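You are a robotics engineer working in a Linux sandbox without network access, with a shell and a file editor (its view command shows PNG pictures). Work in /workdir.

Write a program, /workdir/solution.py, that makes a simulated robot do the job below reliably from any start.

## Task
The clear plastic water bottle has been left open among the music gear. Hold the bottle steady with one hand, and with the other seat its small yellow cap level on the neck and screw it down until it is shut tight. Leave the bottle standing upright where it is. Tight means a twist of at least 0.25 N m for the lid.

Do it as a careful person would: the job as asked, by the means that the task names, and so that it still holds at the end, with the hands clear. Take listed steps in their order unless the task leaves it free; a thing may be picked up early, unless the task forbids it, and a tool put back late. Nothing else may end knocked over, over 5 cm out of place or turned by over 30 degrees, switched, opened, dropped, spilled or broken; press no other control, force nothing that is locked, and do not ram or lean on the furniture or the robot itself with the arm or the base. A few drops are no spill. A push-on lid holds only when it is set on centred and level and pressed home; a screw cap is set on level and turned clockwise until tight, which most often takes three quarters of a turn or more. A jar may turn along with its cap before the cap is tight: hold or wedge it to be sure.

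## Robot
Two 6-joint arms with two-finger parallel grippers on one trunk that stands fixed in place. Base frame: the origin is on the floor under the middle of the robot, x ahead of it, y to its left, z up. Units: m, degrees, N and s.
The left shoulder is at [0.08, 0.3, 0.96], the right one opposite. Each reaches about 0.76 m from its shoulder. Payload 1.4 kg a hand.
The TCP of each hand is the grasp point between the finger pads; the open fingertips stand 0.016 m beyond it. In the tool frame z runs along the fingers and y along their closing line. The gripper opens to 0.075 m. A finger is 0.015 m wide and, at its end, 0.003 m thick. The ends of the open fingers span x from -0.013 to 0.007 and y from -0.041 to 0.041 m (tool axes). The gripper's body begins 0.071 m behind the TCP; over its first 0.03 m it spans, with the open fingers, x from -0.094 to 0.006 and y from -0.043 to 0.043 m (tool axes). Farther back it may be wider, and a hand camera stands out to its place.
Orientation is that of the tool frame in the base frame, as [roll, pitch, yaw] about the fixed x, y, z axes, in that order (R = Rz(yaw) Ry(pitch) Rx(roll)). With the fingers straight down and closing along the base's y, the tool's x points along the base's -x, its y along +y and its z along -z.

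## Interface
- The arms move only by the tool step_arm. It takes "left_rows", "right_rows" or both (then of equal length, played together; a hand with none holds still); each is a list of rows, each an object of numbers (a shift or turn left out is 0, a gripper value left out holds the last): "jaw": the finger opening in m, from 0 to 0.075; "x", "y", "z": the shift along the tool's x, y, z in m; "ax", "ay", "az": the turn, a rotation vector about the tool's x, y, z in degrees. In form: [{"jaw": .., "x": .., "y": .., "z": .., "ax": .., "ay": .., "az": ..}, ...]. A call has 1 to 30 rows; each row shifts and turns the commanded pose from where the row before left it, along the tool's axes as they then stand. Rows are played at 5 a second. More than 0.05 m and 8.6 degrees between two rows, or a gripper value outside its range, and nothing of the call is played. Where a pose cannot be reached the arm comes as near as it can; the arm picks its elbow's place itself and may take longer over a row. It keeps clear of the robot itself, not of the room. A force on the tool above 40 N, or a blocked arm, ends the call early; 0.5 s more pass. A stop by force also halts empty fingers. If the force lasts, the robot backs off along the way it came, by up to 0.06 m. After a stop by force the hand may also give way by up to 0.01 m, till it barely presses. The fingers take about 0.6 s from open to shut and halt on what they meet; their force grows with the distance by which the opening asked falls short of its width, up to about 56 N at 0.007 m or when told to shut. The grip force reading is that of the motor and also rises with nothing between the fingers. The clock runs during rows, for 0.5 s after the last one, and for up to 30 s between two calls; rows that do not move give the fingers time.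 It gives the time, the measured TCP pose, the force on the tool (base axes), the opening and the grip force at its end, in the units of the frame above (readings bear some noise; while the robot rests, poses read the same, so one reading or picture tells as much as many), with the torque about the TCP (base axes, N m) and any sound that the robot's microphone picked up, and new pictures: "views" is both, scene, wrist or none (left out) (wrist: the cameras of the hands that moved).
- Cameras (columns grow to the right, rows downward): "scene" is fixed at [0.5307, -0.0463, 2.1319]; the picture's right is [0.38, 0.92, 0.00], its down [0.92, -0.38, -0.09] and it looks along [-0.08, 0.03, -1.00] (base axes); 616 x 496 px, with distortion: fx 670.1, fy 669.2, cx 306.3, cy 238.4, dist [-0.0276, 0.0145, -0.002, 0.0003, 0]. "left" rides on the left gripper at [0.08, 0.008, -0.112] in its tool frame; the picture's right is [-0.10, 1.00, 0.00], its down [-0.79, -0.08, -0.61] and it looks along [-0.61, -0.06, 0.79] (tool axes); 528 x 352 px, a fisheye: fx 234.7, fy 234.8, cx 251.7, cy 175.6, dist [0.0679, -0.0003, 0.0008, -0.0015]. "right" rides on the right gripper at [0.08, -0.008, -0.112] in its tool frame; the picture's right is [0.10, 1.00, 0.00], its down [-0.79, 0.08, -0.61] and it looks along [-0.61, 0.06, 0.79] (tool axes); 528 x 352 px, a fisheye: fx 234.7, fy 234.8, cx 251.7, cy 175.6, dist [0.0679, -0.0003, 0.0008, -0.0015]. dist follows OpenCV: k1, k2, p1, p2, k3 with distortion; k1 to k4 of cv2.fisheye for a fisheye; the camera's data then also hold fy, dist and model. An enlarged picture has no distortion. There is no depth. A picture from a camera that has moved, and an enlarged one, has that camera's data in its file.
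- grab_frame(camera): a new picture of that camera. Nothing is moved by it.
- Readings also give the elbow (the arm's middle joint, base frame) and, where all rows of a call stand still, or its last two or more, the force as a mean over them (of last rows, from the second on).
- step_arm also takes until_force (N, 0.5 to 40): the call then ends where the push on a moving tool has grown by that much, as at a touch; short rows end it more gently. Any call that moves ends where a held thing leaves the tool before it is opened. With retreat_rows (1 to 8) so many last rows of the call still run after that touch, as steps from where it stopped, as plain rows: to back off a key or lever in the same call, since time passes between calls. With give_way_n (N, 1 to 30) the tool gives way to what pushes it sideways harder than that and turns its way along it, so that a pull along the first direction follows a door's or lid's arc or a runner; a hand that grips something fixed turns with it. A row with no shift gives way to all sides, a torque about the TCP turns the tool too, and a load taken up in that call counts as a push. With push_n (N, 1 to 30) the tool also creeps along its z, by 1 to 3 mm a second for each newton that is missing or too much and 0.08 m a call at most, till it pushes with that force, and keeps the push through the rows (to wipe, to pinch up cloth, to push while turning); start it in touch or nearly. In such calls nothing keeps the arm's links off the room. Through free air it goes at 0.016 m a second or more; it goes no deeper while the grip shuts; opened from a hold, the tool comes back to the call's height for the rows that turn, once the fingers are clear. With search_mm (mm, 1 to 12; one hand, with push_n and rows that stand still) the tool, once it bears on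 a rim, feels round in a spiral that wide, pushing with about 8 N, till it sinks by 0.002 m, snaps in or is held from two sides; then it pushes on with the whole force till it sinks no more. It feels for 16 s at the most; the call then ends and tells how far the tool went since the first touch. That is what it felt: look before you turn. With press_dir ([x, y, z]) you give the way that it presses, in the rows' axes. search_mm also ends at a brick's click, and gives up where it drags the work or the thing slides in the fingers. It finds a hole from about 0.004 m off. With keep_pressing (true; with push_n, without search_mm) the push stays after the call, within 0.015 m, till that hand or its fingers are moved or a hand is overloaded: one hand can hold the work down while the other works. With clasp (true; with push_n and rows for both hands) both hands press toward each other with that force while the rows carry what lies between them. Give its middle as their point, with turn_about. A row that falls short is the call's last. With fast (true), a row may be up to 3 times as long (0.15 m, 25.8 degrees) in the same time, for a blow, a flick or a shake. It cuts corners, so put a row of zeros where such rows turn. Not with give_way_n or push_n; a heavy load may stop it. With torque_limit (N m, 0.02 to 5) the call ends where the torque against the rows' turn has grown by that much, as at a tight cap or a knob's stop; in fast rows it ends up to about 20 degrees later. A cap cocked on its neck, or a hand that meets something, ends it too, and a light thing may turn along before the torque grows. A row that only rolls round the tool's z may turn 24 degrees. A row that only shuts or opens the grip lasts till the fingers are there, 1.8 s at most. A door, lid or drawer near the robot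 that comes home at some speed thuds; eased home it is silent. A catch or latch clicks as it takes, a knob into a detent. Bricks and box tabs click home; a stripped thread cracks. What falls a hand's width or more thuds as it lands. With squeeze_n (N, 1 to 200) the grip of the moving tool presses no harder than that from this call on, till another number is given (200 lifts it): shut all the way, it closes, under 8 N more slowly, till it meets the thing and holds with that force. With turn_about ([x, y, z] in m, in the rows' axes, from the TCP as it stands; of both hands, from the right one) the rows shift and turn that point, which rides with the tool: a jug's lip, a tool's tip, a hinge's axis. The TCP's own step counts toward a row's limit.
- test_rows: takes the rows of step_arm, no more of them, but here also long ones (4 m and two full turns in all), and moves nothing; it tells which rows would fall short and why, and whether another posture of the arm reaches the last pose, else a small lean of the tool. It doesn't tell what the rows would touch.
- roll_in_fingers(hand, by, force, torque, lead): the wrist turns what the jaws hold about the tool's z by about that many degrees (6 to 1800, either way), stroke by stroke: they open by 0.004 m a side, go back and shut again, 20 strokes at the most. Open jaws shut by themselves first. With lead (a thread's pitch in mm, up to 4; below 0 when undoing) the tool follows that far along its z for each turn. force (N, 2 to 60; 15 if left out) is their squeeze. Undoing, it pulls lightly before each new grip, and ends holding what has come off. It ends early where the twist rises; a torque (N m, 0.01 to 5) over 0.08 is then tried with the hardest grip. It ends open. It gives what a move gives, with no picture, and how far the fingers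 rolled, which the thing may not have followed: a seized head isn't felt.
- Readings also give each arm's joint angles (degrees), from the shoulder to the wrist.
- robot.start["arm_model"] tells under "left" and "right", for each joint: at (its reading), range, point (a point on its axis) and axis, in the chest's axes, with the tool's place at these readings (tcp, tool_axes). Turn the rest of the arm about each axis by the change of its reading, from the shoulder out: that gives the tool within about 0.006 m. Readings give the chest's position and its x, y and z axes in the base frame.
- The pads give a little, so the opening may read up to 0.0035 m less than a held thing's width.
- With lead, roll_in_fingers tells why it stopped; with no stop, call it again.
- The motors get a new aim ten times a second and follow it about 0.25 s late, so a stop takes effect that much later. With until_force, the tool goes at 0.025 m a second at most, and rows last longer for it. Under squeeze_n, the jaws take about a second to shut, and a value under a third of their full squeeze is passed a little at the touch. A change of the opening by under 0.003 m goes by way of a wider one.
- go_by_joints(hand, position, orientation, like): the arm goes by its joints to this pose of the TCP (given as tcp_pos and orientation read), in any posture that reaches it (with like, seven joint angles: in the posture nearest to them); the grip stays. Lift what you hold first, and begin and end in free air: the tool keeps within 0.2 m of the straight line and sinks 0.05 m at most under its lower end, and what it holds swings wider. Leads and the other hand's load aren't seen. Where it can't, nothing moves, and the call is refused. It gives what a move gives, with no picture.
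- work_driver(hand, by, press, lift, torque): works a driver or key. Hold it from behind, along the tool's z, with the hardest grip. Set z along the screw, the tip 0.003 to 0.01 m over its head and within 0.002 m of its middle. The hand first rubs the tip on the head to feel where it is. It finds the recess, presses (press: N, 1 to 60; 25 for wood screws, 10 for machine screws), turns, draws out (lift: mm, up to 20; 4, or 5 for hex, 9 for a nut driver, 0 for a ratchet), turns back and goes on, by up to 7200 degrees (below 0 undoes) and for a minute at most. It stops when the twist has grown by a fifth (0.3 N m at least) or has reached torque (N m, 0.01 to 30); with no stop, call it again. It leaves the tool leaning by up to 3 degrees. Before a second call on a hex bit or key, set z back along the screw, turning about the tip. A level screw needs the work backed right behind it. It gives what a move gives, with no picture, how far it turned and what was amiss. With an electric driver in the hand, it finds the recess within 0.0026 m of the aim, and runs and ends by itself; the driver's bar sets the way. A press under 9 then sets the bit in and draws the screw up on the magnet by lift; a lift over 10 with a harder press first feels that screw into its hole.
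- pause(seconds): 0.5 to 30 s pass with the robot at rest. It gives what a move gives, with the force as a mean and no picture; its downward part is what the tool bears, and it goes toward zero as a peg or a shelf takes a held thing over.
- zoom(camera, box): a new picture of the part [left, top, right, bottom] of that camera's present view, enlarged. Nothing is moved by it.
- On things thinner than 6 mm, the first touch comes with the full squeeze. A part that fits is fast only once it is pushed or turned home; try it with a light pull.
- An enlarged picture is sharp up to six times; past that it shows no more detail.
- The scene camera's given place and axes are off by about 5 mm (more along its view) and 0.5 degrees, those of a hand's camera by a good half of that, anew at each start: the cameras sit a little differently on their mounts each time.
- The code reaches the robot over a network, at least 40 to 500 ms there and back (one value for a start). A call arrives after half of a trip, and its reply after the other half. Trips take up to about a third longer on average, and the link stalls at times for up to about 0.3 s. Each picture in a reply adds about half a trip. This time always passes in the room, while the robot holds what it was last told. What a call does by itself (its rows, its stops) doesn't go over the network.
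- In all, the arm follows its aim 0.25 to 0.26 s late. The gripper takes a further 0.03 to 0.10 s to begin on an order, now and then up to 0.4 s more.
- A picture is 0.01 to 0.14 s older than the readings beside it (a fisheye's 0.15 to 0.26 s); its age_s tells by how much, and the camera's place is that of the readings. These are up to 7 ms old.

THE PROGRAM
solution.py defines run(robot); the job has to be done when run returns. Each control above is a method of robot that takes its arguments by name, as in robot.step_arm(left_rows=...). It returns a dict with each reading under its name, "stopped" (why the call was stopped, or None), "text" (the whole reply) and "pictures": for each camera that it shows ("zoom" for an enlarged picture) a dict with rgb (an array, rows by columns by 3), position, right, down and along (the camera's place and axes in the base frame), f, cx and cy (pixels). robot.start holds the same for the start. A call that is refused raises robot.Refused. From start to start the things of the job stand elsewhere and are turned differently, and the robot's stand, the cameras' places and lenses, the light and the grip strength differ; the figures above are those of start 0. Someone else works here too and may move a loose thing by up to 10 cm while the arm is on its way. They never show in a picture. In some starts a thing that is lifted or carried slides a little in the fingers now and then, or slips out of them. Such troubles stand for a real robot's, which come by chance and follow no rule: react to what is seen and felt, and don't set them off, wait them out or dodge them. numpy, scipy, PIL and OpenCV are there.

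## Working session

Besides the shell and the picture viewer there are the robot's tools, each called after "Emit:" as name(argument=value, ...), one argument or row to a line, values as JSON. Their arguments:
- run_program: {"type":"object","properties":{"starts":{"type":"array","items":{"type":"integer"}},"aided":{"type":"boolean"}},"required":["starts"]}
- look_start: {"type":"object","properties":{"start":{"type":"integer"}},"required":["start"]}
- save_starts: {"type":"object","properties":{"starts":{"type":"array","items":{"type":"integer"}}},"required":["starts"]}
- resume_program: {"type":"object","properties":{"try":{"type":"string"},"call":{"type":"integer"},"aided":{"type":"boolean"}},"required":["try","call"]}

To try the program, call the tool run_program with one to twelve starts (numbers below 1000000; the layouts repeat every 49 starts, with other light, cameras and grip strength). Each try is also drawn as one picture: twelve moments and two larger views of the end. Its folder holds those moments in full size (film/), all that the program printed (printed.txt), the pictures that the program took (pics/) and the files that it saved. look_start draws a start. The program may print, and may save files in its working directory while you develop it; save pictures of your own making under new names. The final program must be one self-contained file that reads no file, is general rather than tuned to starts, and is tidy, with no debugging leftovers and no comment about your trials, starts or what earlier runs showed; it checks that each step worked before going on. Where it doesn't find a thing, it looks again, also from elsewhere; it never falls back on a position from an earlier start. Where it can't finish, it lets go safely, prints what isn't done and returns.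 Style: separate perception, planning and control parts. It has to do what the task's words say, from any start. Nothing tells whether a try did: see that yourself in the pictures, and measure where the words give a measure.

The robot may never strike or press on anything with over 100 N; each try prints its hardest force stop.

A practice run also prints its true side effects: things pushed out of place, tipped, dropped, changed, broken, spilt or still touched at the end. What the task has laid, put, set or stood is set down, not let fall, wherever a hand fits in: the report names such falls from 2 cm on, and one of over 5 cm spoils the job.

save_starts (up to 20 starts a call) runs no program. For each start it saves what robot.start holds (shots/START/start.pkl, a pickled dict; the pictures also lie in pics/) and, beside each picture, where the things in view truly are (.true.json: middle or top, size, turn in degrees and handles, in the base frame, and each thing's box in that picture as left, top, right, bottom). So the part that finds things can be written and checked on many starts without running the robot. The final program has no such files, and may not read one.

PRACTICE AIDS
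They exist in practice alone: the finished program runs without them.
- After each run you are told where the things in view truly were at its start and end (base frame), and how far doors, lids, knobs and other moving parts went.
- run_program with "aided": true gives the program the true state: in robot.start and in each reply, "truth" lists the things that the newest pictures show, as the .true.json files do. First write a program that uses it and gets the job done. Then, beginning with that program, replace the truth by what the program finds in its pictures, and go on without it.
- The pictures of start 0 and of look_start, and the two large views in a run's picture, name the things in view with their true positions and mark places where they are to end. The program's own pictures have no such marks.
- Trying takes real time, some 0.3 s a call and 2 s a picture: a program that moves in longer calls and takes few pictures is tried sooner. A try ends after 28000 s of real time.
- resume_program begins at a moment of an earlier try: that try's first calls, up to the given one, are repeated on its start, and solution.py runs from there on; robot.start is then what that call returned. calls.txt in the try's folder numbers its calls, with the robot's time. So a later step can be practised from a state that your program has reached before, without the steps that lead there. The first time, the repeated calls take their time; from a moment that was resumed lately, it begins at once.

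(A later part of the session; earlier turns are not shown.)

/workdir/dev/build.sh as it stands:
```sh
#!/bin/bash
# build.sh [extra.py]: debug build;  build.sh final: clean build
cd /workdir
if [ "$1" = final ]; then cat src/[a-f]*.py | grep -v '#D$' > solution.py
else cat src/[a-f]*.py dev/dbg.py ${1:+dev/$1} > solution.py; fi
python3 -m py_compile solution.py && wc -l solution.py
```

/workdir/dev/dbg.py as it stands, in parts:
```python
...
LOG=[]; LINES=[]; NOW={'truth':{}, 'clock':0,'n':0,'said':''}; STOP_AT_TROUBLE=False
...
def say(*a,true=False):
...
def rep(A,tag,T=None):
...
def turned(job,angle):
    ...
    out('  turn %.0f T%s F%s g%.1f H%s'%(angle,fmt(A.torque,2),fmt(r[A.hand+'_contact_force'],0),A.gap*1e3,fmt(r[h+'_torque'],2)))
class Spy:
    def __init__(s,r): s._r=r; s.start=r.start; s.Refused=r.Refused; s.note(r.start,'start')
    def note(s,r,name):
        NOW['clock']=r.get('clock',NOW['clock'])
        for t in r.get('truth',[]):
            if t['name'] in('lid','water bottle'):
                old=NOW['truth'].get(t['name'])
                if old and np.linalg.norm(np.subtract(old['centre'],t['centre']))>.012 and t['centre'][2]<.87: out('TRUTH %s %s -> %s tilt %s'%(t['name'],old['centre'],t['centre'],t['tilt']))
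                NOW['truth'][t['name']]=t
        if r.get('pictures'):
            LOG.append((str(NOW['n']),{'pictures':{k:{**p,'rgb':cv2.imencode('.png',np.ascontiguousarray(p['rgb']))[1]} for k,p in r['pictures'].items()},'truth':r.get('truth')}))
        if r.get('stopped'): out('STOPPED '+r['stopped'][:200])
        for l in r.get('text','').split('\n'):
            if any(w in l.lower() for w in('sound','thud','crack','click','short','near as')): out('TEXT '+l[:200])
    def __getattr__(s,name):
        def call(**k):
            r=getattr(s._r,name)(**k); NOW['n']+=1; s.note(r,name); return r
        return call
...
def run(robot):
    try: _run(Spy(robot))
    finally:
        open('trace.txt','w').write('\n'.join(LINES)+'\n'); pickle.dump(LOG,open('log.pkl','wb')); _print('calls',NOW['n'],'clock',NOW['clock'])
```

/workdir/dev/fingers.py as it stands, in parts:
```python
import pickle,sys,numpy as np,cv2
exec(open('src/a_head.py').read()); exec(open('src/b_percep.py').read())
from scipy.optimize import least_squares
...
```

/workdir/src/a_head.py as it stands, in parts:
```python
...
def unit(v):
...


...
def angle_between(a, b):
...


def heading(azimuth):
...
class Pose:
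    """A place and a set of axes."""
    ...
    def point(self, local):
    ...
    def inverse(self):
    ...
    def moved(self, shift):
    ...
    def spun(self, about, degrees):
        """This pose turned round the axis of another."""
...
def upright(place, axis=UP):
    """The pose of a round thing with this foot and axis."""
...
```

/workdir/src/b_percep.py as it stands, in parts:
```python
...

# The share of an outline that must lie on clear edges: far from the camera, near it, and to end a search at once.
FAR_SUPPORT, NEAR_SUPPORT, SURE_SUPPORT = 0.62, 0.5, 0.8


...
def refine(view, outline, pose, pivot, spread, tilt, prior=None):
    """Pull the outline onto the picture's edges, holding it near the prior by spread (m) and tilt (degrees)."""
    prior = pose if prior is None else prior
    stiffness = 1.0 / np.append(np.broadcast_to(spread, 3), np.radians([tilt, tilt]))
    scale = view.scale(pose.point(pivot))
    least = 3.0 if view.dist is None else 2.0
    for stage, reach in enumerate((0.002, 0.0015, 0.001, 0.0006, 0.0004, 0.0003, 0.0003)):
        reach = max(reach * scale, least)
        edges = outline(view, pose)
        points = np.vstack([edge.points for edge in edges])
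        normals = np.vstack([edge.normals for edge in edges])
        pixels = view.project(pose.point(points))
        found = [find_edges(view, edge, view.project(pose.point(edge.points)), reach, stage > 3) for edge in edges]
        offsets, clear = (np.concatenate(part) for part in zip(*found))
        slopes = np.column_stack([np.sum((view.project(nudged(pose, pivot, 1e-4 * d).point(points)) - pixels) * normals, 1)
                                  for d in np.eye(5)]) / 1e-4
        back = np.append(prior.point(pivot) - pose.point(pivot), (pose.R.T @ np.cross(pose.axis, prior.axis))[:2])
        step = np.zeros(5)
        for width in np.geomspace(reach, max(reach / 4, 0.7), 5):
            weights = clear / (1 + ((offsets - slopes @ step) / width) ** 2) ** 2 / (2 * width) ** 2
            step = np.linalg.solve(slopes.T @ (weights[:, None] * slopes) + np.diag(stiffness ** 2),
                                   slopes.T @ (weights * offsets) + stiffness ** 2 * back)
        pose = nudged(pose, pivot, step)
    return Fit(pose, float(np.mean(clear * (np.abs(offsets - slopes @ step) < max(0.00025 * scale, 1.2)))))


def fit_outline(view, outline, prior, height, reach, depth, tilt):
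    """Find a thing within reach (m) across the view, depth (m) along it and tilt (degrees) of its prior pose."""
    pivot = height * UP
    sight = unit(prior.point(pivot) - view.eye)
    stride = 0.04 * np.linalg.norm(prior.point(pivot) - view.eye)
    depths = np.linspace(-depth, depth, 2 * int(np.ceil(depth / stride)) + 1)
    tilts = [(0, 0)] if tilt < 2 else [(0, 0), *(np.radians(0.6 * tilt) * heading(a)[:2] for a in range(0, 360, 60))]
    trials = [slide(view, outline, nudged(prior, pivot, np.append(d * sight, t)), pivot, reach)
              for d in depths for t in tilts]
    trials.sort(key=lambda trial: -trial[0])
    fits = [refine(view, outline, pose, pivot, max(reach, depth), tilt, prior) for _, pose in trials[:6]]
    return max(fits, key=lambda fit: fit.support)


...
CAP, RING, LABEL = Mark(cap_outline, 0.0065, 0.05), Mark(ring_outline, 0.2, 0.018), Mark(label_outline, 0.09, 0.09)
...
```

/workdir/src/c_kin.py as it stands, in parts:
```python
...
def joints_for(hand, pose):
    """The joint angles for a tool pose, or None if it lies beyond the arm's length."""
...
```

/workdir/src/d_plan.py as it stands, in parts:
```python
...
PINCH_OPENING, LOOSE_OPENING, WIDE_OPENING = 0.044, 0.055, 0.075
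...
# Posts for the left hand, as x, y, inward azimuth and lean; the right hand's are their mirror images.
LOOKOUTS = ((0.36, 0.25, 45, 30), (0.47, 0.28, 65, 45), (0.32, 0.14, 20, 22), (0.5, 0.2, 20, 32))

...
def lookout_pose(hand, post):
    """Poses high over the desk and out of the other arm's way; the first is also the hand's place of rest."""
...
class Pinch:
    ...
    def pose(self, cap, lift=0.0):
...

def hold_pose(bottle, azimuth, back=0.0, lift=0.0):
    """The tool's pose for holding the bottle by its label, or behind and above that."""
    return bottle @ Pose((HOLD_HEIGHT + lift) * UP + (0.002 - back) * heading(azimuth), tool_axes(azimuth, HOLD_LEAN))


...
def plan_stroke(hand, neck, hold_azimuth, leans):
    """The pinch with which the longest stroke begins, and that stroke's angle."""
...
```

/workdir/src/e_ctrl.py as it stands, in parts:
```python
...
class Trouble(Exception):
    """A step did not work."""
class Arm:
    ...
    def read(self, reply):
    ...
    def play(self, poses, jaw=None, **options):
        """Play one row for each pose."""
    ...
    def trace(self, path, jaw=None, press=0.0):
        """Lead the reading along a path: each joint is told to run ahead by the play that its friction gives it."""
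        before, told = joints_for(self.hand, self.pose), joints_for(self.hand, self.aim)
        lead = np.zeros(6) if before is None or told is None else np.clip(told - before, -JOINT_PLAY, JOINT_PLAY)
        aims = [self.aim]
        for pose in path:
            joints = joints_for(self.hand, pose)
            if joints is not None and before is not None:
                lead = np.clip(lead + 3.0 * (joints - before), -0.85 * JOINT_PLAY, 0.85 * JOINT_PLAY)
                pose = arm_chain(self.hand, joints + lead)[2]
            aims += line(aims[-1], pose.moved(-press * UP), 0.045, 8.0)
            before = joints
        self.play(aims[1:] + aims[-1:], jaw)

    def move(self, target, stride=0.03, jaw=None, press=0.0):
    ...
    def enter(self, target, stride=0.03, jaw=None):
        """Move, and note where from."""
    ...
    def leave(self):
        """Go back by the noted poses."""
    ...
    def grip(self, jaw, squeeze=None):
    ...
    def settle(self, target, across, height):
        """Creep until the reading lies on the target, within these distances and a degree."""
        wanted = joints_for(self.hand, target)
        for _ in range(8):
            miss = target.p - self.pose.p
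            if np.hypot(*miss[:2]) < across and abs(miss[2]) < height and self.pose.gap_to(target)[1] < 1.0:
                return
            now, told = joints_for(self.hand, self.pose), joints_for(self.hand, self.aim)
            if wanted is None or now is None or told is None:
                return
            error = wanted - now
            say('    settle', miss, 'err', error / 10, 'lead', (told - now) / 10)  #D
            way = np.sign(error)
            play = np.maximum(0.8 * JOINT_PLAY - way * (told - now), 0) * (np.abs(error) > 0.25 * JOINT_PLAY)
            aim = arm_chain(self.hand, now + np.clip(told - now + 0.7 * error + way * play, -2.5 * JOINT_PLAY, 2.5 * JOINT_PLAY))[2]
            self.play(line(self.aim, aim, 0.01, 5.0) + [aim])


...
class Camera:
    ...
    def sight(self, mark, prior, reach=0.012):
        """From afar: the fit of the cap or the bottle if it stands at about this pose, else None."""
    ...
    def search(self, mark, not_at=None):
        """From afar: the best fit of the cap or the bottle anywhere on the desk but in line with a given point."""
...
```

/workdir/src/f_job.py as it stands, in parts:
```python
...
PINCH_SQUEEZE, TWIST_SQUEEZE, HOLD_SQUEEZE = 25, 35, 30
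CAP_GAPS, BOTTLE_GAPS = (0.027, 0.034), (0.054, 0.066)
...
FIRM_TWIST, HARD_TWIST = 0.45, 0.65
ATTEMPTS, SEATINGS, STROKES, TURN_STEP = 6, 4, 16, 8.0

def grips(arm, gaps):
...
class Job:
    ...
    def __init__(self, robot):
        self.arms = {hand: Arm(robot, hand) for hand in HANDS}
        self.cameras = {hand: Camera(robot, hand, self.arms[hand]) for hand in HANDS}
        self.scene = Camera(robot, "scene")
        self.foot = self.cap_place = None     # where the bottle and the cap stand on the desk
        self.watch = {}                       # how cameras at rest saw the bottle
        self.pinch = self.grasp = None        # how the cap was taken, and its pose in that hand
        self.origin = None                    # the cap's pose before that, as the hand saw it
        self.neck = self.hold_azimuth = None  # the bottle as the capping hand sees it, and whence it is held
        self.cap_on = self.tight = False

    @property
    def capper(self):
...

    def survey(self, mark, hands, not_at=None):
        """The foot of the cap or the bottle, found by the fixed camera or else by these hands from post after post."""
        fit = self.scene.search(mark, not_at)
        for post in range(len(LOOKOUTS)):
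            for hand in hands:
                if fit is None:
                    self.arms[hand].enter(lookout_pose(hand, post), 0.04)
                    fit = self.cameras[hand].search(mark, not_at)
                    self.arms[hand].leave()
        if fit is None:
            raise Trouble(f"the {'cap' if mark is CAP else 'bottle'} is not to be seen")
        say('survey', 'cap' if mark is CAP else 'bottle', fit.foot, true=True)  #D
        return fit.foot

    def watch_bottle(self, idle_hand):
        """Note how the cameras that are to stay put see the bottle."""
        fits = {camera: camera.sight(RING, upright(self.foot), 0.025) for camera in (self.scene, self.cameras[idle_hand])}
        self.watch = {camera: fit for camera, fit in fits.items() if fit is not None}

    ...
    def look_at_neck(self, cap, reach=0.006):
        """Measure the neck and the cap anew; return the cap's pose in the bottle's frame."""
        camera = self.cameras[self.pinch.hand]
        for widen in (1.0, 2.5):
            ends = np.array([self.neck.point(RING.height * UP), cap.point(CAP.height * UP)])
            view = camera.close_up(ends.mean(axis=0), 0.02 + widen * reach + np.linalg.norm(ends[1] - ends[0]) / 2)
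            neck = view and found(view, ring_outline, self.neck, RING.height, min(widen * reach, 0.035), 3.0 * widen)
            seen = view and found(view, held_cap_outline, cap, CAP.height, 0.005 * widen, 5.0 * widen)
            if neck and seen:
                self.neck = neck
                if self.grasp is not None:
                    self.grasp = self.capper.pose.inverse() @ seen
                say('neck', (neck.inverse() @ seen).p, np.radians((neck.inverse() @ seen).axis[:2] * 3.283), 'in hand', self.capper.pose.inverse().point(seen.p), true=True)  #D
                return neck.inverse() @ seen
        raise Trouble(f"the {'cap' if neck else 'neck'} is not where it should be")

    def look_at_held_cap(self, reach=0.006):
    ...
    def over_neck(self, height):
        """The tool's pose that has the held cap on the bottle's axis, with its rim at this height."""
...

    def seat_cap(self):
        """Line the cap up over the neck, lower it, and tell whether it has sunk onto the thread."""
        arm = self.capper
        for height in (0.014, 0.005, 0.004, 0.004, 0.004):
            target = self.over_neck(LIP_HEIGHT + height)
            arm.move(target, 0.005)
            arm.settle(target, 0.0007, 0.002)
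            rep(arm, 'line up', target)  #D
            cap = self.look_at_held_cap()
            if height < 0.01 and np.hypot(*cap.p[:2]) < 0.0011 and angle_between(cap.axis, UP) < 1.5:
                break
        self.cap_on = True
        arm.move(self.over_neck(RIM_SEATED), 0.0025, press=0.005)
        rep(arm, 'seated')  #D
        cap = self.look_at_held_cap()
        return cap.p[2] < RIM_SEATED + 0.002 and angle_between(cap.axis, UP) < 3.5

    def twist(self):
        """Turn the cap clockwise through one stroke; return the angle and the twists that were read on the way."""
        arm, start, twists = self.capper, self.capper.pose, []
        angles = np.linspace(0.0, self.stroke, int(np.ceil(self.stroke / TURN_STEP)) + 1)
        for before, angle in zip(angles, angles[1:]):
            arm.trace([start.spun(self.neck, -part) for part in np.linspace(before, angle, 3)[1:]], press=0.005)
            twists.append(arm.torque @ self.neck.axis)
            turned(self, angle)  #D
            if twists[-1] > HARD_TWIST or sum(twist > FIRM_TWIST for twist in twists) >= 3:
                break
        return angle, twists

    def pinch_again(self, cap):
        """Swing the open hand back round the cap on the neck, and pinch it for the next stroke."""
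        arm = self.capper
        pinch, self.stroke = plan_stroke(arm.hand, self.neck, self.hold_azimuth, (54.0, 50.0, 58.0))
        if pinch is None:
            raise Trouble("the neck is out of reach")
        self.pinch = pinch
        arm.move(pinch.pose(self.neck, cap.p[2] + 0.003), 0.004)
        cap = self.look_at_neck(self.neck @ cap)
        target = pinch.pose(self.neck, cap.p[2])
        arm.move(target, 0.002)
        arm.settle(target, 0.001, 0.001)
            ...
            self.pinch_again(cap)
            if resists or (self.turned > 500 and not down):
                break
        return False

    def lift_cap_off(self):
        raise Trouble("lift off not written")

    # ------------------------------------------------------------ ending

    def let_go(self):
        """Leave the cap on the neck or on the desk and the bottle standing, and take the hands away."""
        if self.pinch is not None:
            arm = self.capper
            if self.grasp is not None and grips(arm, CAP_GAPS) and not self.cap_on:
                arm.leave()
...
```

View /workdir/dev/t.png

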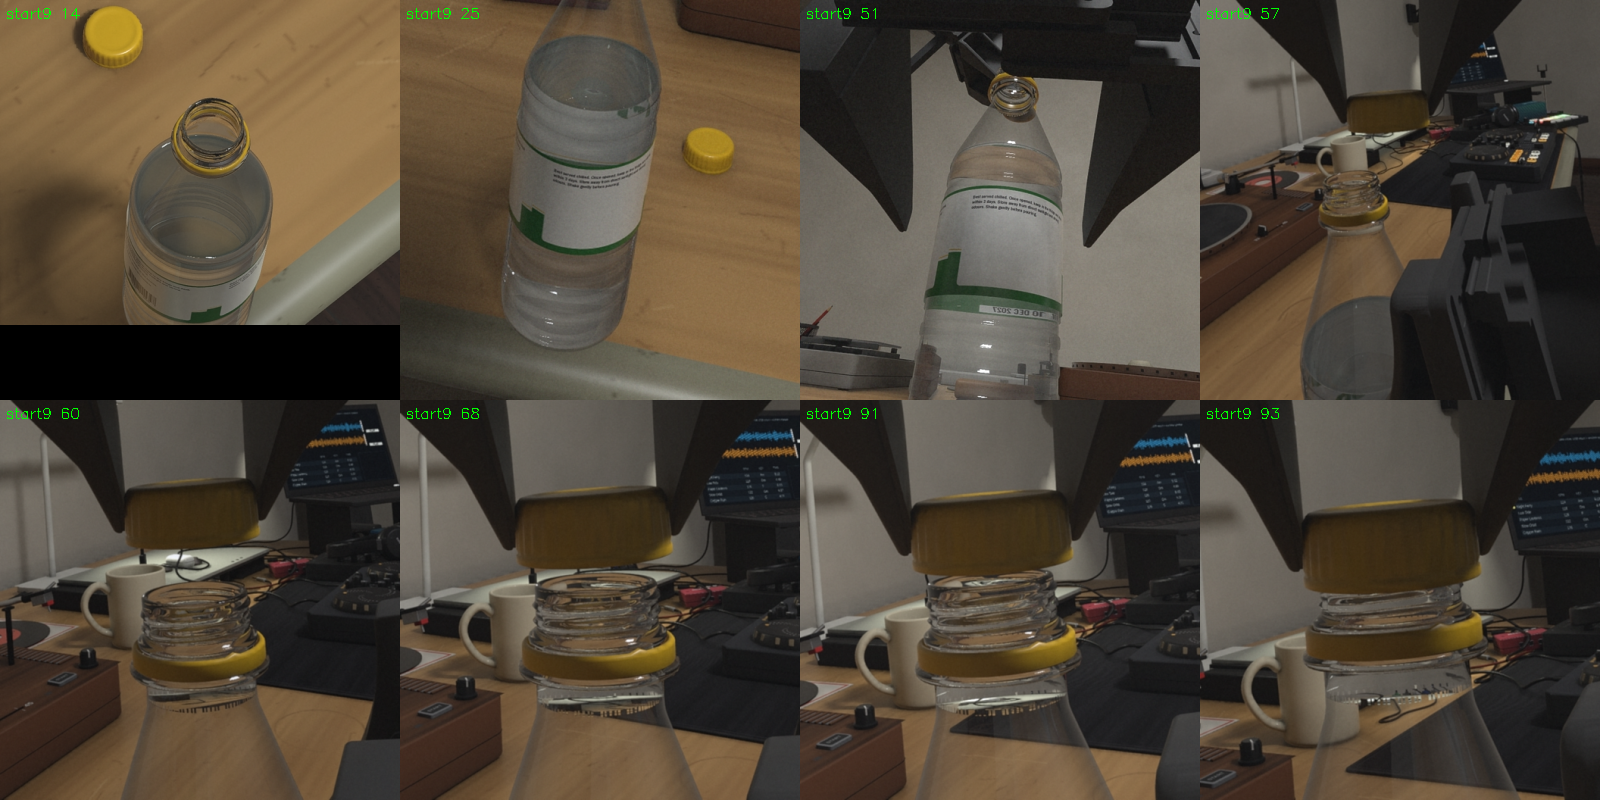

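```bash
cd /workdir && python3 - <<'EOF'
p='src/b_percep.py'; s=open(p).read()
s=s.replace("np.radians([tilt, tilt]))","np.radians(np.broadcast_to(tilt, 2)))")
s=s.replace("tilts = [(0, 0)] if tilt < 2 else [(0, 0), *(np.radians(0.6 * tilt) * heading(a)[:2] for a in range(0, 360, 60))]",
"tilts = [(0, 0), *(0.6 * np.radians(tilt) * heading(a)[:2] for a in range(30, 390, 60) if np.max(tilt) >= 2)]")
s=s.replace('''# The share of an outline that must lie on clear edges: far from the camera, near it, and to end a search at once.
FAR_SUPPORT, NEAR_SUPPORT, SURE_SUPPORT = 0.62, 0.5, 0.8
''','''# The share of an outline that must lie on clear edges for a fit to count, and for it to need no second opinion.
FAIR_SUPPORT, SURE_SUPPORT = 0.45, 0.7
''').replace("NEAR_SUPPORT","FAIR_SUPPORT")
open(p,'w').write(s)

p='src/e_ctrl.py'; s=open(p).read()
s=s.replace("FAR_SUPPORT","FAIR_SUPPORT")
s=s.replace("            say('    settle', miss, 'err', error / 10, 'lead', (told - now) / 10)  #D\n","")
s=s.replace("        self.play(aims[1:] + aims[-1:], jaw)\n","        was = self.pose  #D\n        self.play(aims[1:] + aims[-1:], jaw)\n        leads(self, was, path, press)  #D\n")
open(p,'w').write(s)

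p='src/d_plan.py'; s=open(p).read()
s=s.replace("LOOKOUTS = ((0.36, 0.25, 45, 30), (0.47, 0.28, 65, 45), (0.32, 0.14, 20, 22), (0.5, 0.2, 20, 32))","LOOKOUTS = ((0.36, 0.25, 45, 40), (0.47, 0.28, 65, 45), (0.32, 0.14, 20, 28), (0.5, 0.2, 20, 32))")
s=s.replace('''def hold_pose(''','''def between_pads(cap, tool):
    """The cap's pose as the pads allow it: free to tip about their closing line, which becomes its y axis, and no more."""
    y = tool.R[:, 1]
    z = unit(cap.axis - (cap.axis @ y) * y)
    return Pose(cap.point(CAP.height * UP) - CAP.height * z, np.column_stack([np.cross(y, z), y, z]))


def hold_pose(''')
open(p,'w').write(s)

p='src/f_job.py'; s=open(p).read()
old=s[s.index('    def survey(self'):s.index('    def watch_bottle')]
new='''    def survey(self, mark, hands, not_at=None):
        """The foot of the cap or the bottle, found by the fixed camera or else by these hands from post after post."""
        fit = self.scene.search(mark, not_at)
        if fit is not None and fit.support < SURE_SUPPORT:
            if not any(self.cameras[hand].sight(mark, upright(fit.foot), 0.03) for hand in hands):
                fit = None
        for post in range(len(LOOKOUTS)):
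            for hand in hands:
                if fit is None:
                    self.arms[hand].enter(lookout_pose(hand, post), 0.04)
                    fit = self.cameras[hand].search(mark, not_at)
                    self.arms[hand].leave()
        if fit is None:
            raise Trouble(f"the {'cap' if mark is CAP else 'bottle'} is not to be seen")
        say('survey', 'cap' if mark is CAP else 'bottle', fit.foot, true=True)  #D
        return fit.foot

'''
s=s.replace(old,new)
s=s.replace('''        camera = self.cameras[self.pinch.hand]
        for widen in (1.0, 2.5):
''','''        camera, roll = self.cameras[self.pinch.hand], 3.0
        if self.grasp is not None:
            cap, roll = between_pads(cap, self.capper.pose), 0.1
        for widen in (1.0, 2.5):
''')
s=s.replace("CAP.height, 0.005 * widen, 5.0 * widen)","CAP.height, 0.005 * widen, (roll * widen, 4.0 * widen))")
old=s[s.index('    def seat_cap(self'):s.index('    # ------------------------------------------------------------ ending')]
new='''    def seat_cap(self):
        """Line the cap up over the neck, lower it, and tell whether it has sunk onto the thread."""
        arm = self.capper
        for height in (0.014, 0.005, 0.004, 0.004, 0.004):
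            target = self.over_neck(LIP_HEIGHT + height)
            arm.move(target, 0.004)
            arm.settle(target, 0.001 if height < 0.01 else 0.003, 0.003)
            rep(arm, 'line up', target)  #D
            cap = self.look_at_held_cap()
            if height < 0.01 and np.hypot(*cap.p[:2]) < 0.0013 and angle_between(cap.axis, UP) < 1.5:
                break
        self.cap_on = True
        for press in (0.005, 0.009, 0.013):
            arm.move(self.over_neck(RIM_SEATED), 0.0025, press=press)
            rep(arm, 'seated')  #D
            cap = self.look_at_held_cap()
            if np.hypot(*cap.p[:2]) > 0.003 or angle_between(cap.axis, UP) > 4.0:
                break
            if cap.p[2] < RIM_SEATED + 0.0012:
                return True
        return False

    def twist(self, sense):
        """Turn the cap through one stroke; tell whether it came to resist."""
        arm, start, twists = self.capper, self.capper.pose, []
        angles = np.linspace(0.0, self.stroke, int(np.ceil(self.stroke / TURN_STEP)) + 1)
        for before, angle in zip(angles, angles[1:]):
            path = [start.spun(self.neck, sense * part) for part in np.linspace(before, angle, 3)[1:]]
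            arm.trace(path, press=0.005 if sense == CLOCKWISE else 0.0)
            self.turned -= sense * (angle - before)
            twists.append(arm.torque @ self.neck.axis)
            turned(self, angle)  #D
            if twists[-1] > HARD_TWIST or sum(twist > FIRM_TWIST for twist in twists) >= 3:
                return True
        return False

    def open_pinch(self):
        """Let go of the cap on the neck; return its pose in the bottle's frame."""
        arm = self.capper
        cap = arm.pose @ self.grasp
        arm.move(arm.pose)
        arm.grip(LOOSE_OPENING)
        self.grasp = None
        return self.look_at_neck(cap)

    def pinch_again(self, cap, sense):
        """Swing the open hand round the cap on the neck, and pinch it for a stroke in this sense."""
        arm = self.capper
        pinch, self.stroke = plan_stroke(arm.hand, self.neck, self.hold_azimuth, (54.0, 50.0, 58.0))
        if pinch is None:
            raise Trouble("the neck is out of reach")
        self.pinch = pinch if sense == CLOCKWISE else replace(pinch, azimuth=pinch.azimuth - self.stroke)
        arm.move(self.pinch.pose(self.neck, cap.p[2] + 0.003), 0.004)
        cap = self.look_at_neck(self.neck @ cap)
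        target = self.pinch.pose(self.neck, cap.p[2])
        arm.move(target, 0.002)
        arm.settle(target, 0.0015, 0.0013)
        rep(arm, 'regrip', target)  #D
        arm.grip(0.0, TWIST_SQUEEZE)
        if not grips(arm, CAP_GAPS):
            raise Trouble("the fingers missed the cap")
        self.grasp = arm.pose.inverse() @ self.neck @ cap

    def screw_cap(self):
        """Turn stroke by stroke until the cap resists; tell whether it then sits level and all the way down."""
        while True:
            resists = self.twist(CLOCKWISE)
            cap = self.open_pinch()
            down = cap.p[2] < RIM_TIGHT + 0.0013 and angle_between(cap.axis, UP) < 4.0
            self.tight = resists and down
            if self.tight:
                return True
            if resists or self.turned > LONGEST_TURN:
                self.pinch_again(cap, -CLOCKWISE)
                return False
            self.pinch_again(cap, CLOCKWISE)

    def lift_cap_off(self):
        """Turn the cap back as far as it may have been screwed on, and lift it off the neck."""
        self.turned = min(self.turned, THREAD_TURN)
        while self.turned > 0:
            self.twist(-CLOCKWISE)
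            self.pinch_again(self.open_pinch(), -CLOCKWISE if self.turned > 0 else CLOCKWISE)
        self.turned = 0.0
        self.capper.move(self.capper.pose.moved(0.016 * self.neck.axis), 0.003)
        if self.look_at_held_cap().p[2] < LIP_HEIGHT:
            raise Trouble("the cap does not come off the neck")
        self.cap_on = False

'''
s=s.replace(old,new)
s=s.replace("ATTEMPTS, SEATINGS, STROKES, TURN_STEP = 6, 4, 16, 8.0","CLOCKWISE, TURN_STEP, THREAD_TURN, LONGEST_TURN = -1, 8.0, 330.0, 600.0\nATTEMPTS, SEATINGS = 6, 4")
s=s.replace("        self.cap_on = self.tight = False\n","        self.stroke = self.turned = 0.0       # the angle of a stroke, and how far the cap has been turned in all\n        self.cap_on = self.tight = False\n")
open(p,'w').write(s)

p='dev/dbg.py'; s=open(p).read()
s=s.replace("class Spy:","""LEADS=[]
def leads(A,was,path,press):
    js=[joints_for(A.hand,x) for x in ([was]+list(path))[-2:]+[A.aim,A.pose,was]]
    if all(j is not None for j in js): LEADS.append((NOW['n'],A.hand,press,len(path),*js))
class Spy:""").replace("pickle.dump(LOG,","pickle.dump(LEADS,open('leads.pkl','wb')); pickle.dump(LOG,")
open(p,'w').write(s)
EOF
cat > dev/sum.sh <<'EOF'
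#!/bin/bash
# sum.sh RUN [starts...]
cd /workdir; r=$1; shift
for d in $( [ $# -gt 0 ] && for s in "$@"; do echo runs/${r}_start$s; done || ls -d runs/${r}_start*); do echo "== $d"
grep -h ' plan \|shift\|PRINT\|TEXT\|STOP' $d/trace.txt | cut -c1-170
grep -h TRUTH $d/trace.txt | grep -v 'lid.*0\.7[6-9][0-9]*\] tilt [0-9]$\|lid.*0\.8[0-9]*\] tilt [0-9]$'
echo -n "  min support: "; for o in cap_outline ring_outline held_cap_outline bottle_outline; do echo -n "$o $(grep -h " fit $o" $d/trace.txt | awk '{print $5}' | sort -n | head -1) "; done
echo " lineups $(grep -c 'line up' $d/trace.txt) presses $(grep -c ' seated' $d/trace.txt)"
echo -n "  twist: "; grep '  turn' $d/trace.txt | tail -8 | sed 's/.*turn \([0-9]*\) T\[[^ ]* [^ ]* \([^]]*\)\].*/\1:\2/' | tr '\n' ' '; echo "n=$(grep -c '  turn' $d/trace.txt)"; grep ' neck ' $d/trace.txt | tail -1
done
EOF
chmod +x dev/sum.sh; dev/build.sh stop.py
```

```text
1292 solution.py
```

Emit:
run_program(
  starts=[9,10,11,13,19,20],
  aided=true,
)

```text
start 9: the program ran to its end; ended at 204 s after 160 calls; force stops 0; side effects: none; picture: runs/019_start9/film.png
truly, at the start (base frame, m): water bottle middle [0.508, -0.064, 0.856], turned 105.0 degrees; tape record key middle [0.479, 0.377, 0.793], slid to -0.0 (shut 0.0, open 0.002); tape play key middle [0.501, 0.354, 0.793], slid to -0.0 (shut 0.0, open 0.002); tape rewind key middle [0.524, 0.332, 0.793], slid to -0.0 (shut 0.0, open 0.002); tape stop key middle [0.547, 0.309, 0.793], slid to -0.0 (shut 0.0, open 0.002); tape recorder lid middle [0.57, 0.401, 0.807], turned to -0.0 degrees (shut 0.0, open 100.0); cassette middle [0.389, 0.474, 0.756], turned -37.0 degrees; tape recorder middle [0.587, 0.417, 0.778], turned -45.0 degrees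; cassette middle [0.456, 0.541, 0.756], turned -46.0 degrees; velvet record brush middle [0.665, 0.198, 0.763], turned -35.0 degrees; marker pen middle [0.696, 0.336, 0.759], turned 40.0 degrees; sponge middle [0.265, 0.576, 0.766]; cassette middle [0.523, 0.608, 0.756], turned -55.0 degrees; rechargeable battery middle [0.304, 0.645, 0.757], turned -5.0 degrees; top desk drawers desk drawer middle [0.46, 0.22, 0.504], slid to 0.0 (shut 0.0, open 0.385); lid middle [0.651, -0.014, 0.756], turned -45.0 degrees
truly, at the end (base frame, m): water bottle middle [0.512, -0.065, 0.856], turned 98.0 degrees; lid middle [0.512, -0.065, 0.96], turned 62.0 degrees; tape record key middle [0.479, 0.377, 0.793], slid to -0.0 (shut 0.0, open 0.002); tape play key middle [0.501, 0.354, 0.793], slid to -0.0 (shut 0.0, open 0.002); tape rewind key middle [0.524, 0.332, 0.793], slid to -0.0 (shut 0.0, open 0.002); tape stop key middle [0.547, 0.309, 0.793], slid to -0.0 (shut 0.0, open 0.002); tape recorder lid middle [0.57, 0.401, 0.807], turned to -0.0 degrees (shut 0.0, open 100.0); cassette middle [0.389, 0.474, 0.756], turned -37.0 degrees; tape recorder middle [0.587, 0.417, 0.778], turned -45.0 degrees; velvet record brush middle [0.665, 0.198, 0.763], turned -35.0 degrees; cassette middle [0.456, 0.541, 0.756], turned -46.0 degrees
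truly, parts that move: tape record key slides from 0 (shut) to 2 (open) mm: -0 at the start, -0 to -0 on the way, -0 at the end; tape play key slides from 0 (shut) to 2 (open) mm: -0 at the start, -0 to -0 on the way, -0 at the end; tape rewind key slides from 0 (shut) to 2 (open) mm: -0 at the start, -0 to -0 on the way, -0 at the end; tape stop key slides from 0 (shut) to 2 (open) mm: -0 at the start, -0 to -0 on the way, -0 at the end; tape recorder lid turns from 0 (shut) to 100 (open) degrees: -0 at the start, -0 to -0 on the way, -0 at the end; top desk drawers desk drawer slides from 0 (shut) to 385 (open) mm: 0 at the start, 0 to 0 on the way, 0 at the end; speed switch slides from 0 (shut) to 30 (open) mm: 0 at the start, 0 to 0 on the way, 0 at the end; platter turns from 0 (shut) to 360 (open) degrees: -0 at the start, -0 to -0 on the way, -0 at the end
The cap is screwed on tight and the bottle stands free.
calls 160 clock 203.6

start 10: the program ran to its end; ended at 174 s after 147 calls; force stops 0; side effects: none; picture: runs/019_start10/film.png
truly, at the start (base frame, m): water bottle middle [0.528, 0.023, 0.856], turned -91.0 degrees; tape record key middle [0.479, 0.377, 0.793], slid to -0.0 (shut 0.0, open 0.002); tape play key middle [0.501, 0.354, 0.793], slid to -0.0 (shut 0.0, open 0.002); tape rewind key middle [0.524, 0.332, 0.793], slid to -0.0 (shut 0.0, open 0.002); tape stop key middle [0.547, 0.309, 0.793], slid to -0.0 (shut 0.0, open 0.002); tape recorder lid middle [0.57, 0.401, 0.807], turned to -0.0 degrees (shut 0.0, open 100.0); cassette middle [0.389, 0.474, 0.756], turned -37.0 degrees; tape recorder middle [0.587, 0.417, 0.778], turned -45.0 degrees; cassette middle [0.456, 0.541, 0.756], turned -46.0 degrees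; velvet record brush middle [0.665, 0.198, 0.763], turned -35.0 degrees; marker pen middle [0.696, 0.336, 0.759], turned 40.0 degrees; sponge middle [0.265, 0.576, 0.766]; cassette middle [0.523, 0.608, 0.756], turned -55.0 degrees; rechargeable battery middle [0.304, 0.645, 0.757], turned -5.0 degrees; top desk drawers desk drawer middle [0.46, 0.22, 0.504], slid to 0.0 (shut 0.0, open 0.385); lid middle [0.651, -0.014, 0.756], turned -45.0 degrees
truly, at the end (base frame, m): water bottle middle [0.529, 0.023, 0.856], turned -93.0 degrees; lid middle [0.529, 0.023, 0.96], turned 64.0 degrees; tape record key middle [0.479, 0.377, 0.793], slid to -0.0 (shut 0.0, open 0.002); tape play key middle [0.501, 0.354, 0.793], slid to -0.0 (shut 0.0, open 0.002); tape rewind key middle [0.524, 0.332, 0.793], slid to -0.0 (shut 0.0, open 0.002); tape stop key middle [0.547, 0.309, 0.793], slid to -0.0 (shut 0.0, open 0.002); tape recorder lid middle [0.57, 0.401, 0.807], turned to -0.0 degrees (shut 0.0, open 100.0); cassette middle [0.389, 0.474, 0.756], turned -37.0 degrees; tape recorder middle [0.587, 0.417, 0.778], turned -45.0 degrees; cassette middle [0.456, 0.541, 0.756], turned -46.0 degrees; velvet record brush middle [0.665, 0.198, 0.763], turned -35.0 degrees; sponge middle [0.265, 0.576, 0.766]
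truly, parts that move: tape record key slides from 0 (shut) to 2 (open) mm: -0 at the start, -0 to -0 on the way, -0 at the end; tape play key slides from 0 (shut) to 2 (open) mm: -0 at the start, -0 to -0 on the way, -0 at the end; tape rewind key slides from 0 (shut) to 2 (open) mm: -0 at the start, -0 to -0 on the way, -0 at the end; tape stop key slides from 0 (shut) to 2 (open) mm: -0 at the start, -0 to -0 on the way, -0 at the end; tape recorder lid turns from 0 (shut) to 100 (open) degrees: -0 at the start, -0 to -0 on the way, -0 at the end; top desk drawers desk drawer slides from 0 (shut) to 385 (open) mm: 0 at the start, 0 to 0 on the way, 0 at the end; speed switch slides from 0 (shut) to 30 (open) mm: 0 at the start, 0 to 0 on the way, 0 at the end; record player start key slides from 0 (shut) to 2 (open) mm: -0 at the start, -0 to -0 on the way, -0 at the end
The cap is screwed on tight and the bottle stands free.
calls 147 clock 174.4

start 11: the program ran to its end; ended at 165 s after 130 calls; force stops 0; side effects: none; picture: runs/019_start11/film.png
truly, at the start (base frame, m): water bottle middle [0.53, 0.03, 0.856], turned -6.0 degrees; tape record key middle [0.514, 0.342, 0.793], slid to -0.0 (shut 0.0, open 0.002); tape play key middle [0.537, 0.319, 0.793], slid to -0.0 (shut 0.0, open 0.002); tape rewind key middle [0.559, 0.296, 0.793], slid to -0.0 (shut 0.0, open 0.002); cassette middle [0.424, 0.438, 0.756], turned -37.0 degrees; tape stop key middle [0.582, 0.274, 0.793], slid to -0.0 (shut 0.0, open 0.002); tape recorder lid middle [0.606, 0.365, 0.807], turned to -0.0 degrees (shut 0.0, open 100.0); cassette middle [0.491, 0.506, 0.756], turned -46.0 degrees; tape recorder middle [0.622, 0.382, 0.778], turned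 -45.0 degrees; sponge middle [0.301, 0.541, 0.766]; rechargeable battery middle [0.34, 0.61, 0.757], turned -5.0 degrees; cassette middle [0.559, 0.573, 0.756], turned -55.0 degrees; velvet record brush middle [0.7, 0.163, 0.763], turned -35.0 degrees; marker pen middle [0.732, 0.301, 0.759], turned 40.0 degrees; rechargeable battery middle [0.36, 0.656, 0.757], turned -35.0 degrees; lid middle [0.686, -0.049, 0.756], turned -45.0 degrees
truly, at the end (base frame, m): water bottle middle [0.532, 0.028, 0.856], turned -6.0 degrees; lid middle [0.532, 0.028, 0.96], turned 97.0 degrees; tape record key middle [0.514, 0.342, 0.793], slid to -0.0 (shut 0.0, open 0.002); tape play key middle [0.537, 0.319, 0.793], slid to -0.0 (shut 0.0, open 0.002); tape rewind key middle [0.559, 0.296, 0.793], slid to -0.0 (shut 0.0, open 0.002); tape stop key middle [0.582, 0.274, 0.793], slid to -0.0 (shut 0.0, open 0.002); cassette middle [0.424, 0.438, 0.756], turned -37.0 degrees; tape recorder lid middle [0.606, 0.365, 0.807], turned to -0.0 degrees (shut 0.0, open 100.0); tape recorder middle [0.622, 0.382, 0.778], turned -45.0 degrees; sponge middle [0.301, 0.541, 0.766]; cassette middle [0.491, 0.506, 0.756], turned -46.0 degrees
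truly, parts that move: tape record key slides from 0 (shut) to 2 (open) mm: -0 at the start, -0 to -0 on the way, -0 at the end; tape play key slides from 0 (shut) to 2 (open) mm: -0 at the start, -0 to -0 on the way, -0 at the end; tape rewind key slides from 0 (shut) to 2 (open) mm: -0 at the start, -0 to -0 on the way, -0 at the end; tape stop key slides from 0 (shut) to 2 (open) mm: -0 at the start, -0 to -0 on the way, -0 at the end; tape recorder lid turns from 0 (shut) to 100 (open) degrees: -0 at the start, -0 to -0 on the way, -0 at the end; speed switch slides from 0 (shut) to 30 (open) mm: 0 at the start, 0 to 0 on the way, 0 at the end; record player start key slides from 0 (shut) to 2 (open) mm: -0 at the start, -0 to -0 on the way, -0 at the end; platter turns from 0 (shut) to 360 (open) degrees: -0 at the start, -0 to -0 on the way, -0 at the end
The cap is screwed on tight and the bottle stands free.
calls 130 clock 164.8

start 13: the program ran to its end; ended at 203 s after 157 calls; force stops 0; side effects: none; picture: runs/019_start13/film.png
truly, at the start (base frame, m): water bottle middle [0.494, 0.064, 0.856], turned 148.0 degrees; tape play key middle [0.537, 0.39, 0.793], slid to -0.0 (shut 0.0, open 0.002); tape rewind key middle [0.559, 0.367, 0.793], slid to -0.0 (shut 0.0, open 0.002); tape stop key middle [0.582, 0.344, 0.793], slid to -0.0 (shut 0.0, open 0.002); cassette middle [0.424, 0.509, 0.756], turned -37.0 degrees; tape recorder lid middle [0.606, 0.436, 0.807], turned to -0.0 degrees (shut 0.0, open 100.0); tape recorder middle [0.622, 0.453, 0.778], turned -45.0 degrees; cassette middle [0.491, 0.576, 0.756], turned -46.0 degrees; velvet record brush middle [0.7, 0.233, 0.763], turned -35.0 degrees; sponge middle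 [0.301, 0.612, 0.766]; marker pen middle [0.732, 0.371, 0.759], turned 40.0 degrees; top desk drawers desk drawer middle [0.495, 0.255, 0.504], slid to 0.0 (shut 0.0, open 0.385); cassette middle [0.559, 0.643, 0.756], turned -55.0 degrees; rechargeable battery middle [0.34, 0.681, 0.757], turned -5.0 degrees; lid middle [0.686, 0.021, 0.756], turned -45.0 degrees; rechargeable battery middle [0.36, 0.727, 0.757], turned -35.0 degrees
truly, at the end (base frame, m): water bottle middle [0.494, 0.062, 0.856], turned 147.0 degrees; lid middle [0.494, 0.062, 0.96], turned 88.0 degrees; tape record key middle [0.514, 0.412, 0.793], slid to -0.0 (shut 0.0, open 0.002); tape play key middle [0.537, 0.39, 0.793], slid to -0.0 (shut 0.0, open 0.002); tape rewind key middle [0.559, 0.367, 0.793], slid to -0.0 (shut 0.0, open 0.002); tape stop key middle [0.582, 0.344, 0.793], slid to -0.0 (shut 0.0, open 0.002); tape recorder lid middle [0.606, 0.436, 0.807], turned to -0.0 degrees (shut 0.0, open 100.0); cassette middle [0.424, 0.509, 0.756], turned -37.0 degrees; tape recorder middle [0.622, 0.453, 0.778], turned -45.0 degrees
truly, parts that move: tape play key slides from 0 (shut) to 2 (open) mm: -0 at the start, -0 to -0 on the way, -0 at the end; tape rewind key slides from 0 (shut) to 2 (open) mm: -0 at the start, -0 to -0 on the way, -0 at the end; tape stop key slides from 0 (shut) to 2 (open) mm: -0 at the start, -0 to -0 on the way, -0 at the end; tape recorder lid turns from 0 (shut) to 100 (open) degrees: -0 at the start, -0 to -0 on the way, -0 at the end; top desk drawers desk drawer slides from 0 (shut) to 385 (open) mm: 0 at the start, 0 to 0 on the way, 0 at the end; tape record key slides from 0 (shut) to 2 (open) mm: -0 at the start, -0 to -0 on the way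, -0 at the end; speed switch slides from 0 (shut) to 30 (open) mm: 0 at the start, 0 to 0 on the way, 0 at the end; record player start key slides from 0 (shut) to 2 (open) mm: -0 at the start, -0 to -0 on the way, -0 at the end
The cap is screwed on tight and the bottle stands free.
calls 157 clock 203.2

start 19: the program ran to its end; ended at 207 s after 163 calls; force stops 0; side effects: none; picture: runs/019_start19/film.png
truly, at the start (base frame, m): water bottle middle [0.611, 0.055, 0.856], turned 135.0 degrees; tape record key middle [0.514, 0.412, 0.793], slid to -0.0 (shut 0.0, open 0.002); tape play key middle [0.537, 0.39, 0.793], slid to -0.0 (shut 0.0, open 0.002); tape rewind key middle [0.559, 0.367, 0.793], slid to -0.0 (shut 0.0, open 0.002); tape stop key middle [0.582, 0.344, 0.793], slid to -0.0 (shut 0.0, open 0.002); cassette middle [0.424, 0.509, 0.756], turned -37.0 degrees; tape recorder lid middle [0.606, 0.436, 0.807], turned to -0.0 degrees (shut 0.0, open 100.0); tape recorder middle [0.622, 0.453, 0.778], turned -45.0 degrees; cassette middle [0.491, 0.576, 0.756], turned -46.0 degrees; velvet record brush middle [0.7, 0.233, 0.763], turned -35.0 degrees; sponge middle [0.301, 0.612, 0.766]; marker pen middle [0.732, 0.371, 0.759], turned 40.0 degrees; top desk drawers desk drawer middle [0.495, 0.255, 0.504], slid to 0.0 (shut 0.0, open 0.385); cassette middle [0.559, 0.643, 0.756], turned -55.0 degrees; rechargeable battery middle [0.34, 0.681, 0.757], turned -5.0 degrees; lid middle [0.686, 0.021, 0.756], turned -45.0 degrees
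truly, at the end (base frame, m): water bottle middle [0.614, 0.055, 0.856], turned 128.0 degrees; lid middle [0.614, 0.055, 0.96], turned 26.0 degrees; tape record key middle [0.514, 0.412, 0.793], slid to -0.0 (shut 0.0, open 0.002); tape play key middle [0.537, 0.39, 0.793], slid to -0.0 (shut 0.0, open 0.002); tape rewind key middle [0.559, 0.367, 0.793], slid to -0.0 (shut 0.0, open 0.002); tape stop key middle [0.582, 0.344, 0.793], slid to -0.0 (shut 0.0, open 0.002); tape recorder lid middle [0.606, 0.436, 0.807], turned to -0.0 degrees (shut 0.0, open 100.0); cassette middle [0.424, 0.509, 0.756], turned -37.0 degrees; tape recorder middle [0.622, 0.453, 0.778], turned -45.0 degrees
truly, parts that move: tape record key slides from 0 (shut) to 2 (open) mm: -0 at the start, -0 to -0 on the way, -0 at the end; tape play key slides from 0 (shut) to 2 (open) mm: -0 at the start, -0 to -0 on the way, -0 at the end; tape rewind key slides from 0 (shut) to 2 (open) mm: -0 at the start, -0 to -0 on the way, -0 at the end; tape stop key slides from 0 (shut) to 2 (open) mm: -0 at the start, -0 to -0 on the way, -0 at the end; tape recorder lid turns from 0 (shut) to 100 (open) degrees: -0 at the start, -0 to -0 on the way, -0 at the end; top desk drawers desk drawer slides from 0 (shut) to 385 (open) mm: 0 at the start, 0 to 0 on the way, 0 at the end; platter turns from 0 (shut) to 360 (open) degrees: -0 at the start, -0 to -0 on the way, -0 at the end; tonearm turns from 14 (shut) to -2 (open) degrees: 13.9 at the start, 13.9 to 13.9 on the way, 13.9 at the end
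The cap is screwed on tight and the bottle stands free.
calls 163 clock 207.0

start 20: the program ran to its end; ended at 304 s after 184 calls; force stops 0; side effects: none; picture: runs/019_start20/film.png
truly, at the start (base frame, m): water bottle middle [0.582, -0.117, 0.856], turned 126.0 degrees; tape record key middle [0.479, 0.306, 0.793], slid to -0.0 (shut 0.0, open 0.002); tape play key middle [0.501, 0.284, 0.793], slid to -0.0 (shut 0.0, open 0.002); tape rewind key middle [0.524, 0.261, 0.793], slid to -0.0 (shut 0.0, open 0.002); cassette middle [0.389, 0.403, 0.756], turned -37.0 degrees; tape stop key middle [0.547, 0.238, 0.793], slid to -0.0 (shut 0.0, open 0.002); tape recorder lid middle [0.57, 0.33, 0.807], turned to -0.0 degrees (shut 0.0, open 100.0); cassette middle [0.456, 0.47, 0.756], turned -46.0 degrees; tape recorder middle [0.587, 0.346, 0.778], turned -45.0 degrees; sponge middle [0.265, 0.506, 0.766]; cassette middle [0.523, 0.537, 0.756], turned -55.0 degrees; rechargeable battery middle [0.304, 0.575, 0.757], turned -5.0 degrees; marker pen middle [0.696, 0.265, 0.759], turned 40.0 degrees; velvet record brush middle [0.665, 0.127, 0.763], turned -35.0 degrees; rechargeable battery middle [0.324, 0.621, 0.757], turned -35.0 degrees; lid middle [0.651, -0.085, 0.756], turned -45.0 degrees
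truly, at the end (base frame, m): water bottle middle [0.583, -0.119, 0.856], turned 127.0 degrees; tape record key middle [0.479, 0.306, 0.793], slid to -0.0 (shut 0.0, open 0.002); tape play key middle [0.501, 0.284, 0.793], slid to -0.0 (shut 0.0, open 0.002); tape rewind key middle [0.524, 0.261, 0.793], slid to -0.0 (shut 0.0, open 0.002); tape stop key middle [0.547, 0.238, 0.793], slid to -0.0 (shut 0.0, open 0.002); cassette middle [0.389, 0.403, 0.756], turned -37.0 degrees; tape recorder lid middle [0.57, 0.33, 0.807], turned to -0.0 degrees (shut 0.0, open 100.0); lid middle [0.583, -0.119, 0.96], turned 128.0 degrees; tape recorder middle [0.587, 0.346, 0.778], turned -45.0 degrees; cassette middle [0.456, 0.47, 0.756], turned -46.0 degrees; sponge middle [0.265, 0.506, 0.766]; velvet record brush middle [0.665, 0.127, 0.763], turned -35.0 degrees; cassette middle [0.523, 0.537, 0.756], turned -55.0 degrees; marker pen middle [0.696, 0.265, 0.759], turned 40.0 degrees; rechargeable battery middle [0.324, 0.621, 0.757], turned -35.0 degrees
truly, parts that move: tape record key slides from 0 (shut) to 2 (open) mm: -0 at the start, -0 to -0 on the way, -0 at the end; tape play key slides from 0 (shut) to 2 (open) mm: -0 at the start, -0 to -0 on the way, -0 at the end; tape rewind key slides from 0 (shut) to 2 (open) mm: -0 at the start, -0 to -0 on the way, -0 at the end; tape stop key slides from 0 (shut) to 2 (open) mm: -0 at the start, -0 to -0 on the way, -0 at the end; tape recorder lid turns from 0 (shut) to 100 (open) degrees: -0 at the start, -0 to -0 on the way, -0 at the end; speed switch slides from 0 (shut) to 30 (open) mm: 0 at the start, 0 to 0 on the way, 0 at the end; platter turns from 0 (shut) to 360 (open) degrees: -0 at the start, -0 to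 -0 on the way, -0 at the end; record player start key slides from 0 (shut) to 2 (open) mm: -0 at the start, -0 to -0 on the way, -0 at the end
The cap is screwed on tight and the bottle stands free.
calls 184 clock 303.4
```

```bash
cd /workdir && dev/sum.sh 019
```

```text
== runs/019_start10
 17  13.2 plan 0.029 Pinch(right az45 l54 b0)
147 174.4 PRINT The cap is screwed on tight and the bottle stands free.
  min support: cap_outline 0.755 ring_outline 0.768 held_cap_outline 0.698 bottle_outline 0.863  lineups 4 presses 2
  twist: 16:0.14 23:0.11 31:0.11 39:0.26 47:0.36 54:0.49 62:0.52 70:0.93 n=36
137 155.7 neck [-1.2 -0.2 203.3] [3.0 0.1] in hand [9.6 -3.0 13.7] | w[528 24 857] y-93 t1 l[528 25 960] y64 t1
== runs/019_start11
 12  13.9 plan 0.030 Pinch(right az22 l54 b0)
130 164.8 PRINT The cap is screwed on tight and the bottle stands free.
  min support: cap_outline 0.471 ring_outline 0.763 held_cap_outline 0.841 bottle_outline 0.757  lineups 4 presses 3
  twist: 16:0.12 23:0.08 31:0.12 39:0.23 47:0.31 54:0.49 62:0.55 70:0.87 n=36
120 145.2 neck [-1.0 -0.2 203.4] [2.2 0.1] in hand [9.5 0.1 11.7] | w[531 29 857] y-6 t1 l[530 30 960] y96 t1
== runs/019_start13
 15  18.8 plan 0.016 Pinch(right az28 l54 b0)
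157 203.2 PRINT The cap is screwed on tight and the bottle stands free.
  min support: cap_outline 0.710 ring_outline 0.734 held_cap_outline 0.775 bottle_outline 0.801  lineups 5 presses 2
  twist: 16:0.07 23:0.07 31:0.05 39:0.20 47:0.27 54:0.40 62:0.47 70:0.67 n=36
147 183.1 neck [1.2 0.3 203.4] [0.8 -0.3] in hand [10.5 0.5 14.9] | w[493 63 857] y147 t1 l[492 64 960] y88 t1
== runs/019_start19
 12  13.7 plan -0.026 Pinch(left az6 l54 b0)
 15  13.7 shift Pinch(right az37 l54 b12) [586.5 -35.0 750.0]
 41  47.7 plan 0.029 Pinch(left az13 l54 b0)
163 207.0 PRINT The cap is screwed on tight and the bottle stands free.
  min support: cap_outline 0.703 ring_outline 0.710 held_cap_outline 0.797 bottle_outline 0.738  lineups 2 presses 1
  twist: 39:0.05 47:0.27 54:0.24 62:0.40 70:0.57 8:0.48 16:0.56 23:0.64 n=39
153 187.6 neck [1.2 -0.5 203.9] [-0.2 0.5] in hand [10.9 0.3 12.5] | w[616 58 857] y127 t2 l[617 60 961] y25 t2
== runs/019_start20
 21  33.1 plan -0.009 Pinch(right az-30 l50 b0)
 24  33.1 shift Pinch(left az-30 l54 b-12) [658.5 -26.7 750.0]
 61  95.1 plan 0.021 Pinch(right az-6 l54 b0)
181 294.4 TEXT left hand out of reach, approached as far as the arm can: row 3 (row 3: the arm would meet the other arm; short by 0.023 m and 0.0 degrees)
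184 303.4 PRINT The cap is screwed on tight and the bottle stands free.
  min support: cap_outline 0.759 ring_outline 0.592 held_cap_outline 0.864 bottle_outline 0.799  lineups 3 presses 1
  twist: 16:0.06 23:0.08 31:0.09 39:0.23 47:0.35 54:0.44 62:0.53 70:0.82 n=36
174 277.3 neck [0.3 -0.0 203.4] [1.3 -0.3] in hand [9.3 -1.8 15.7] | w[582 -117 857] y125 t1 l[581 -115 960] y125 t1
== runs/019_start9
 16  14.1 plan 0.030 Pinch(left az-27 l54 b0)
160 203.6 PRINT The cap is screwed on tight and the bottle stands free.
  min support: cap_outline 0.838 ring_outline 0.693 held_cap_outline 0.620 bottle_outline 0.661  lineups 4 presses 3
  twist: 31:0.08 39:0.09 47:0.20 54:0.34 62:0.51 70:0.49 8:0.56 16:0.81 n=38
150 185.3 neck [2.2 -0.9 203.5] [0.5 0.3] in hand [9.1 0.6 13.0] | w[513 -64 857] y98 t1 l[513 -63 960] y62 t1
```

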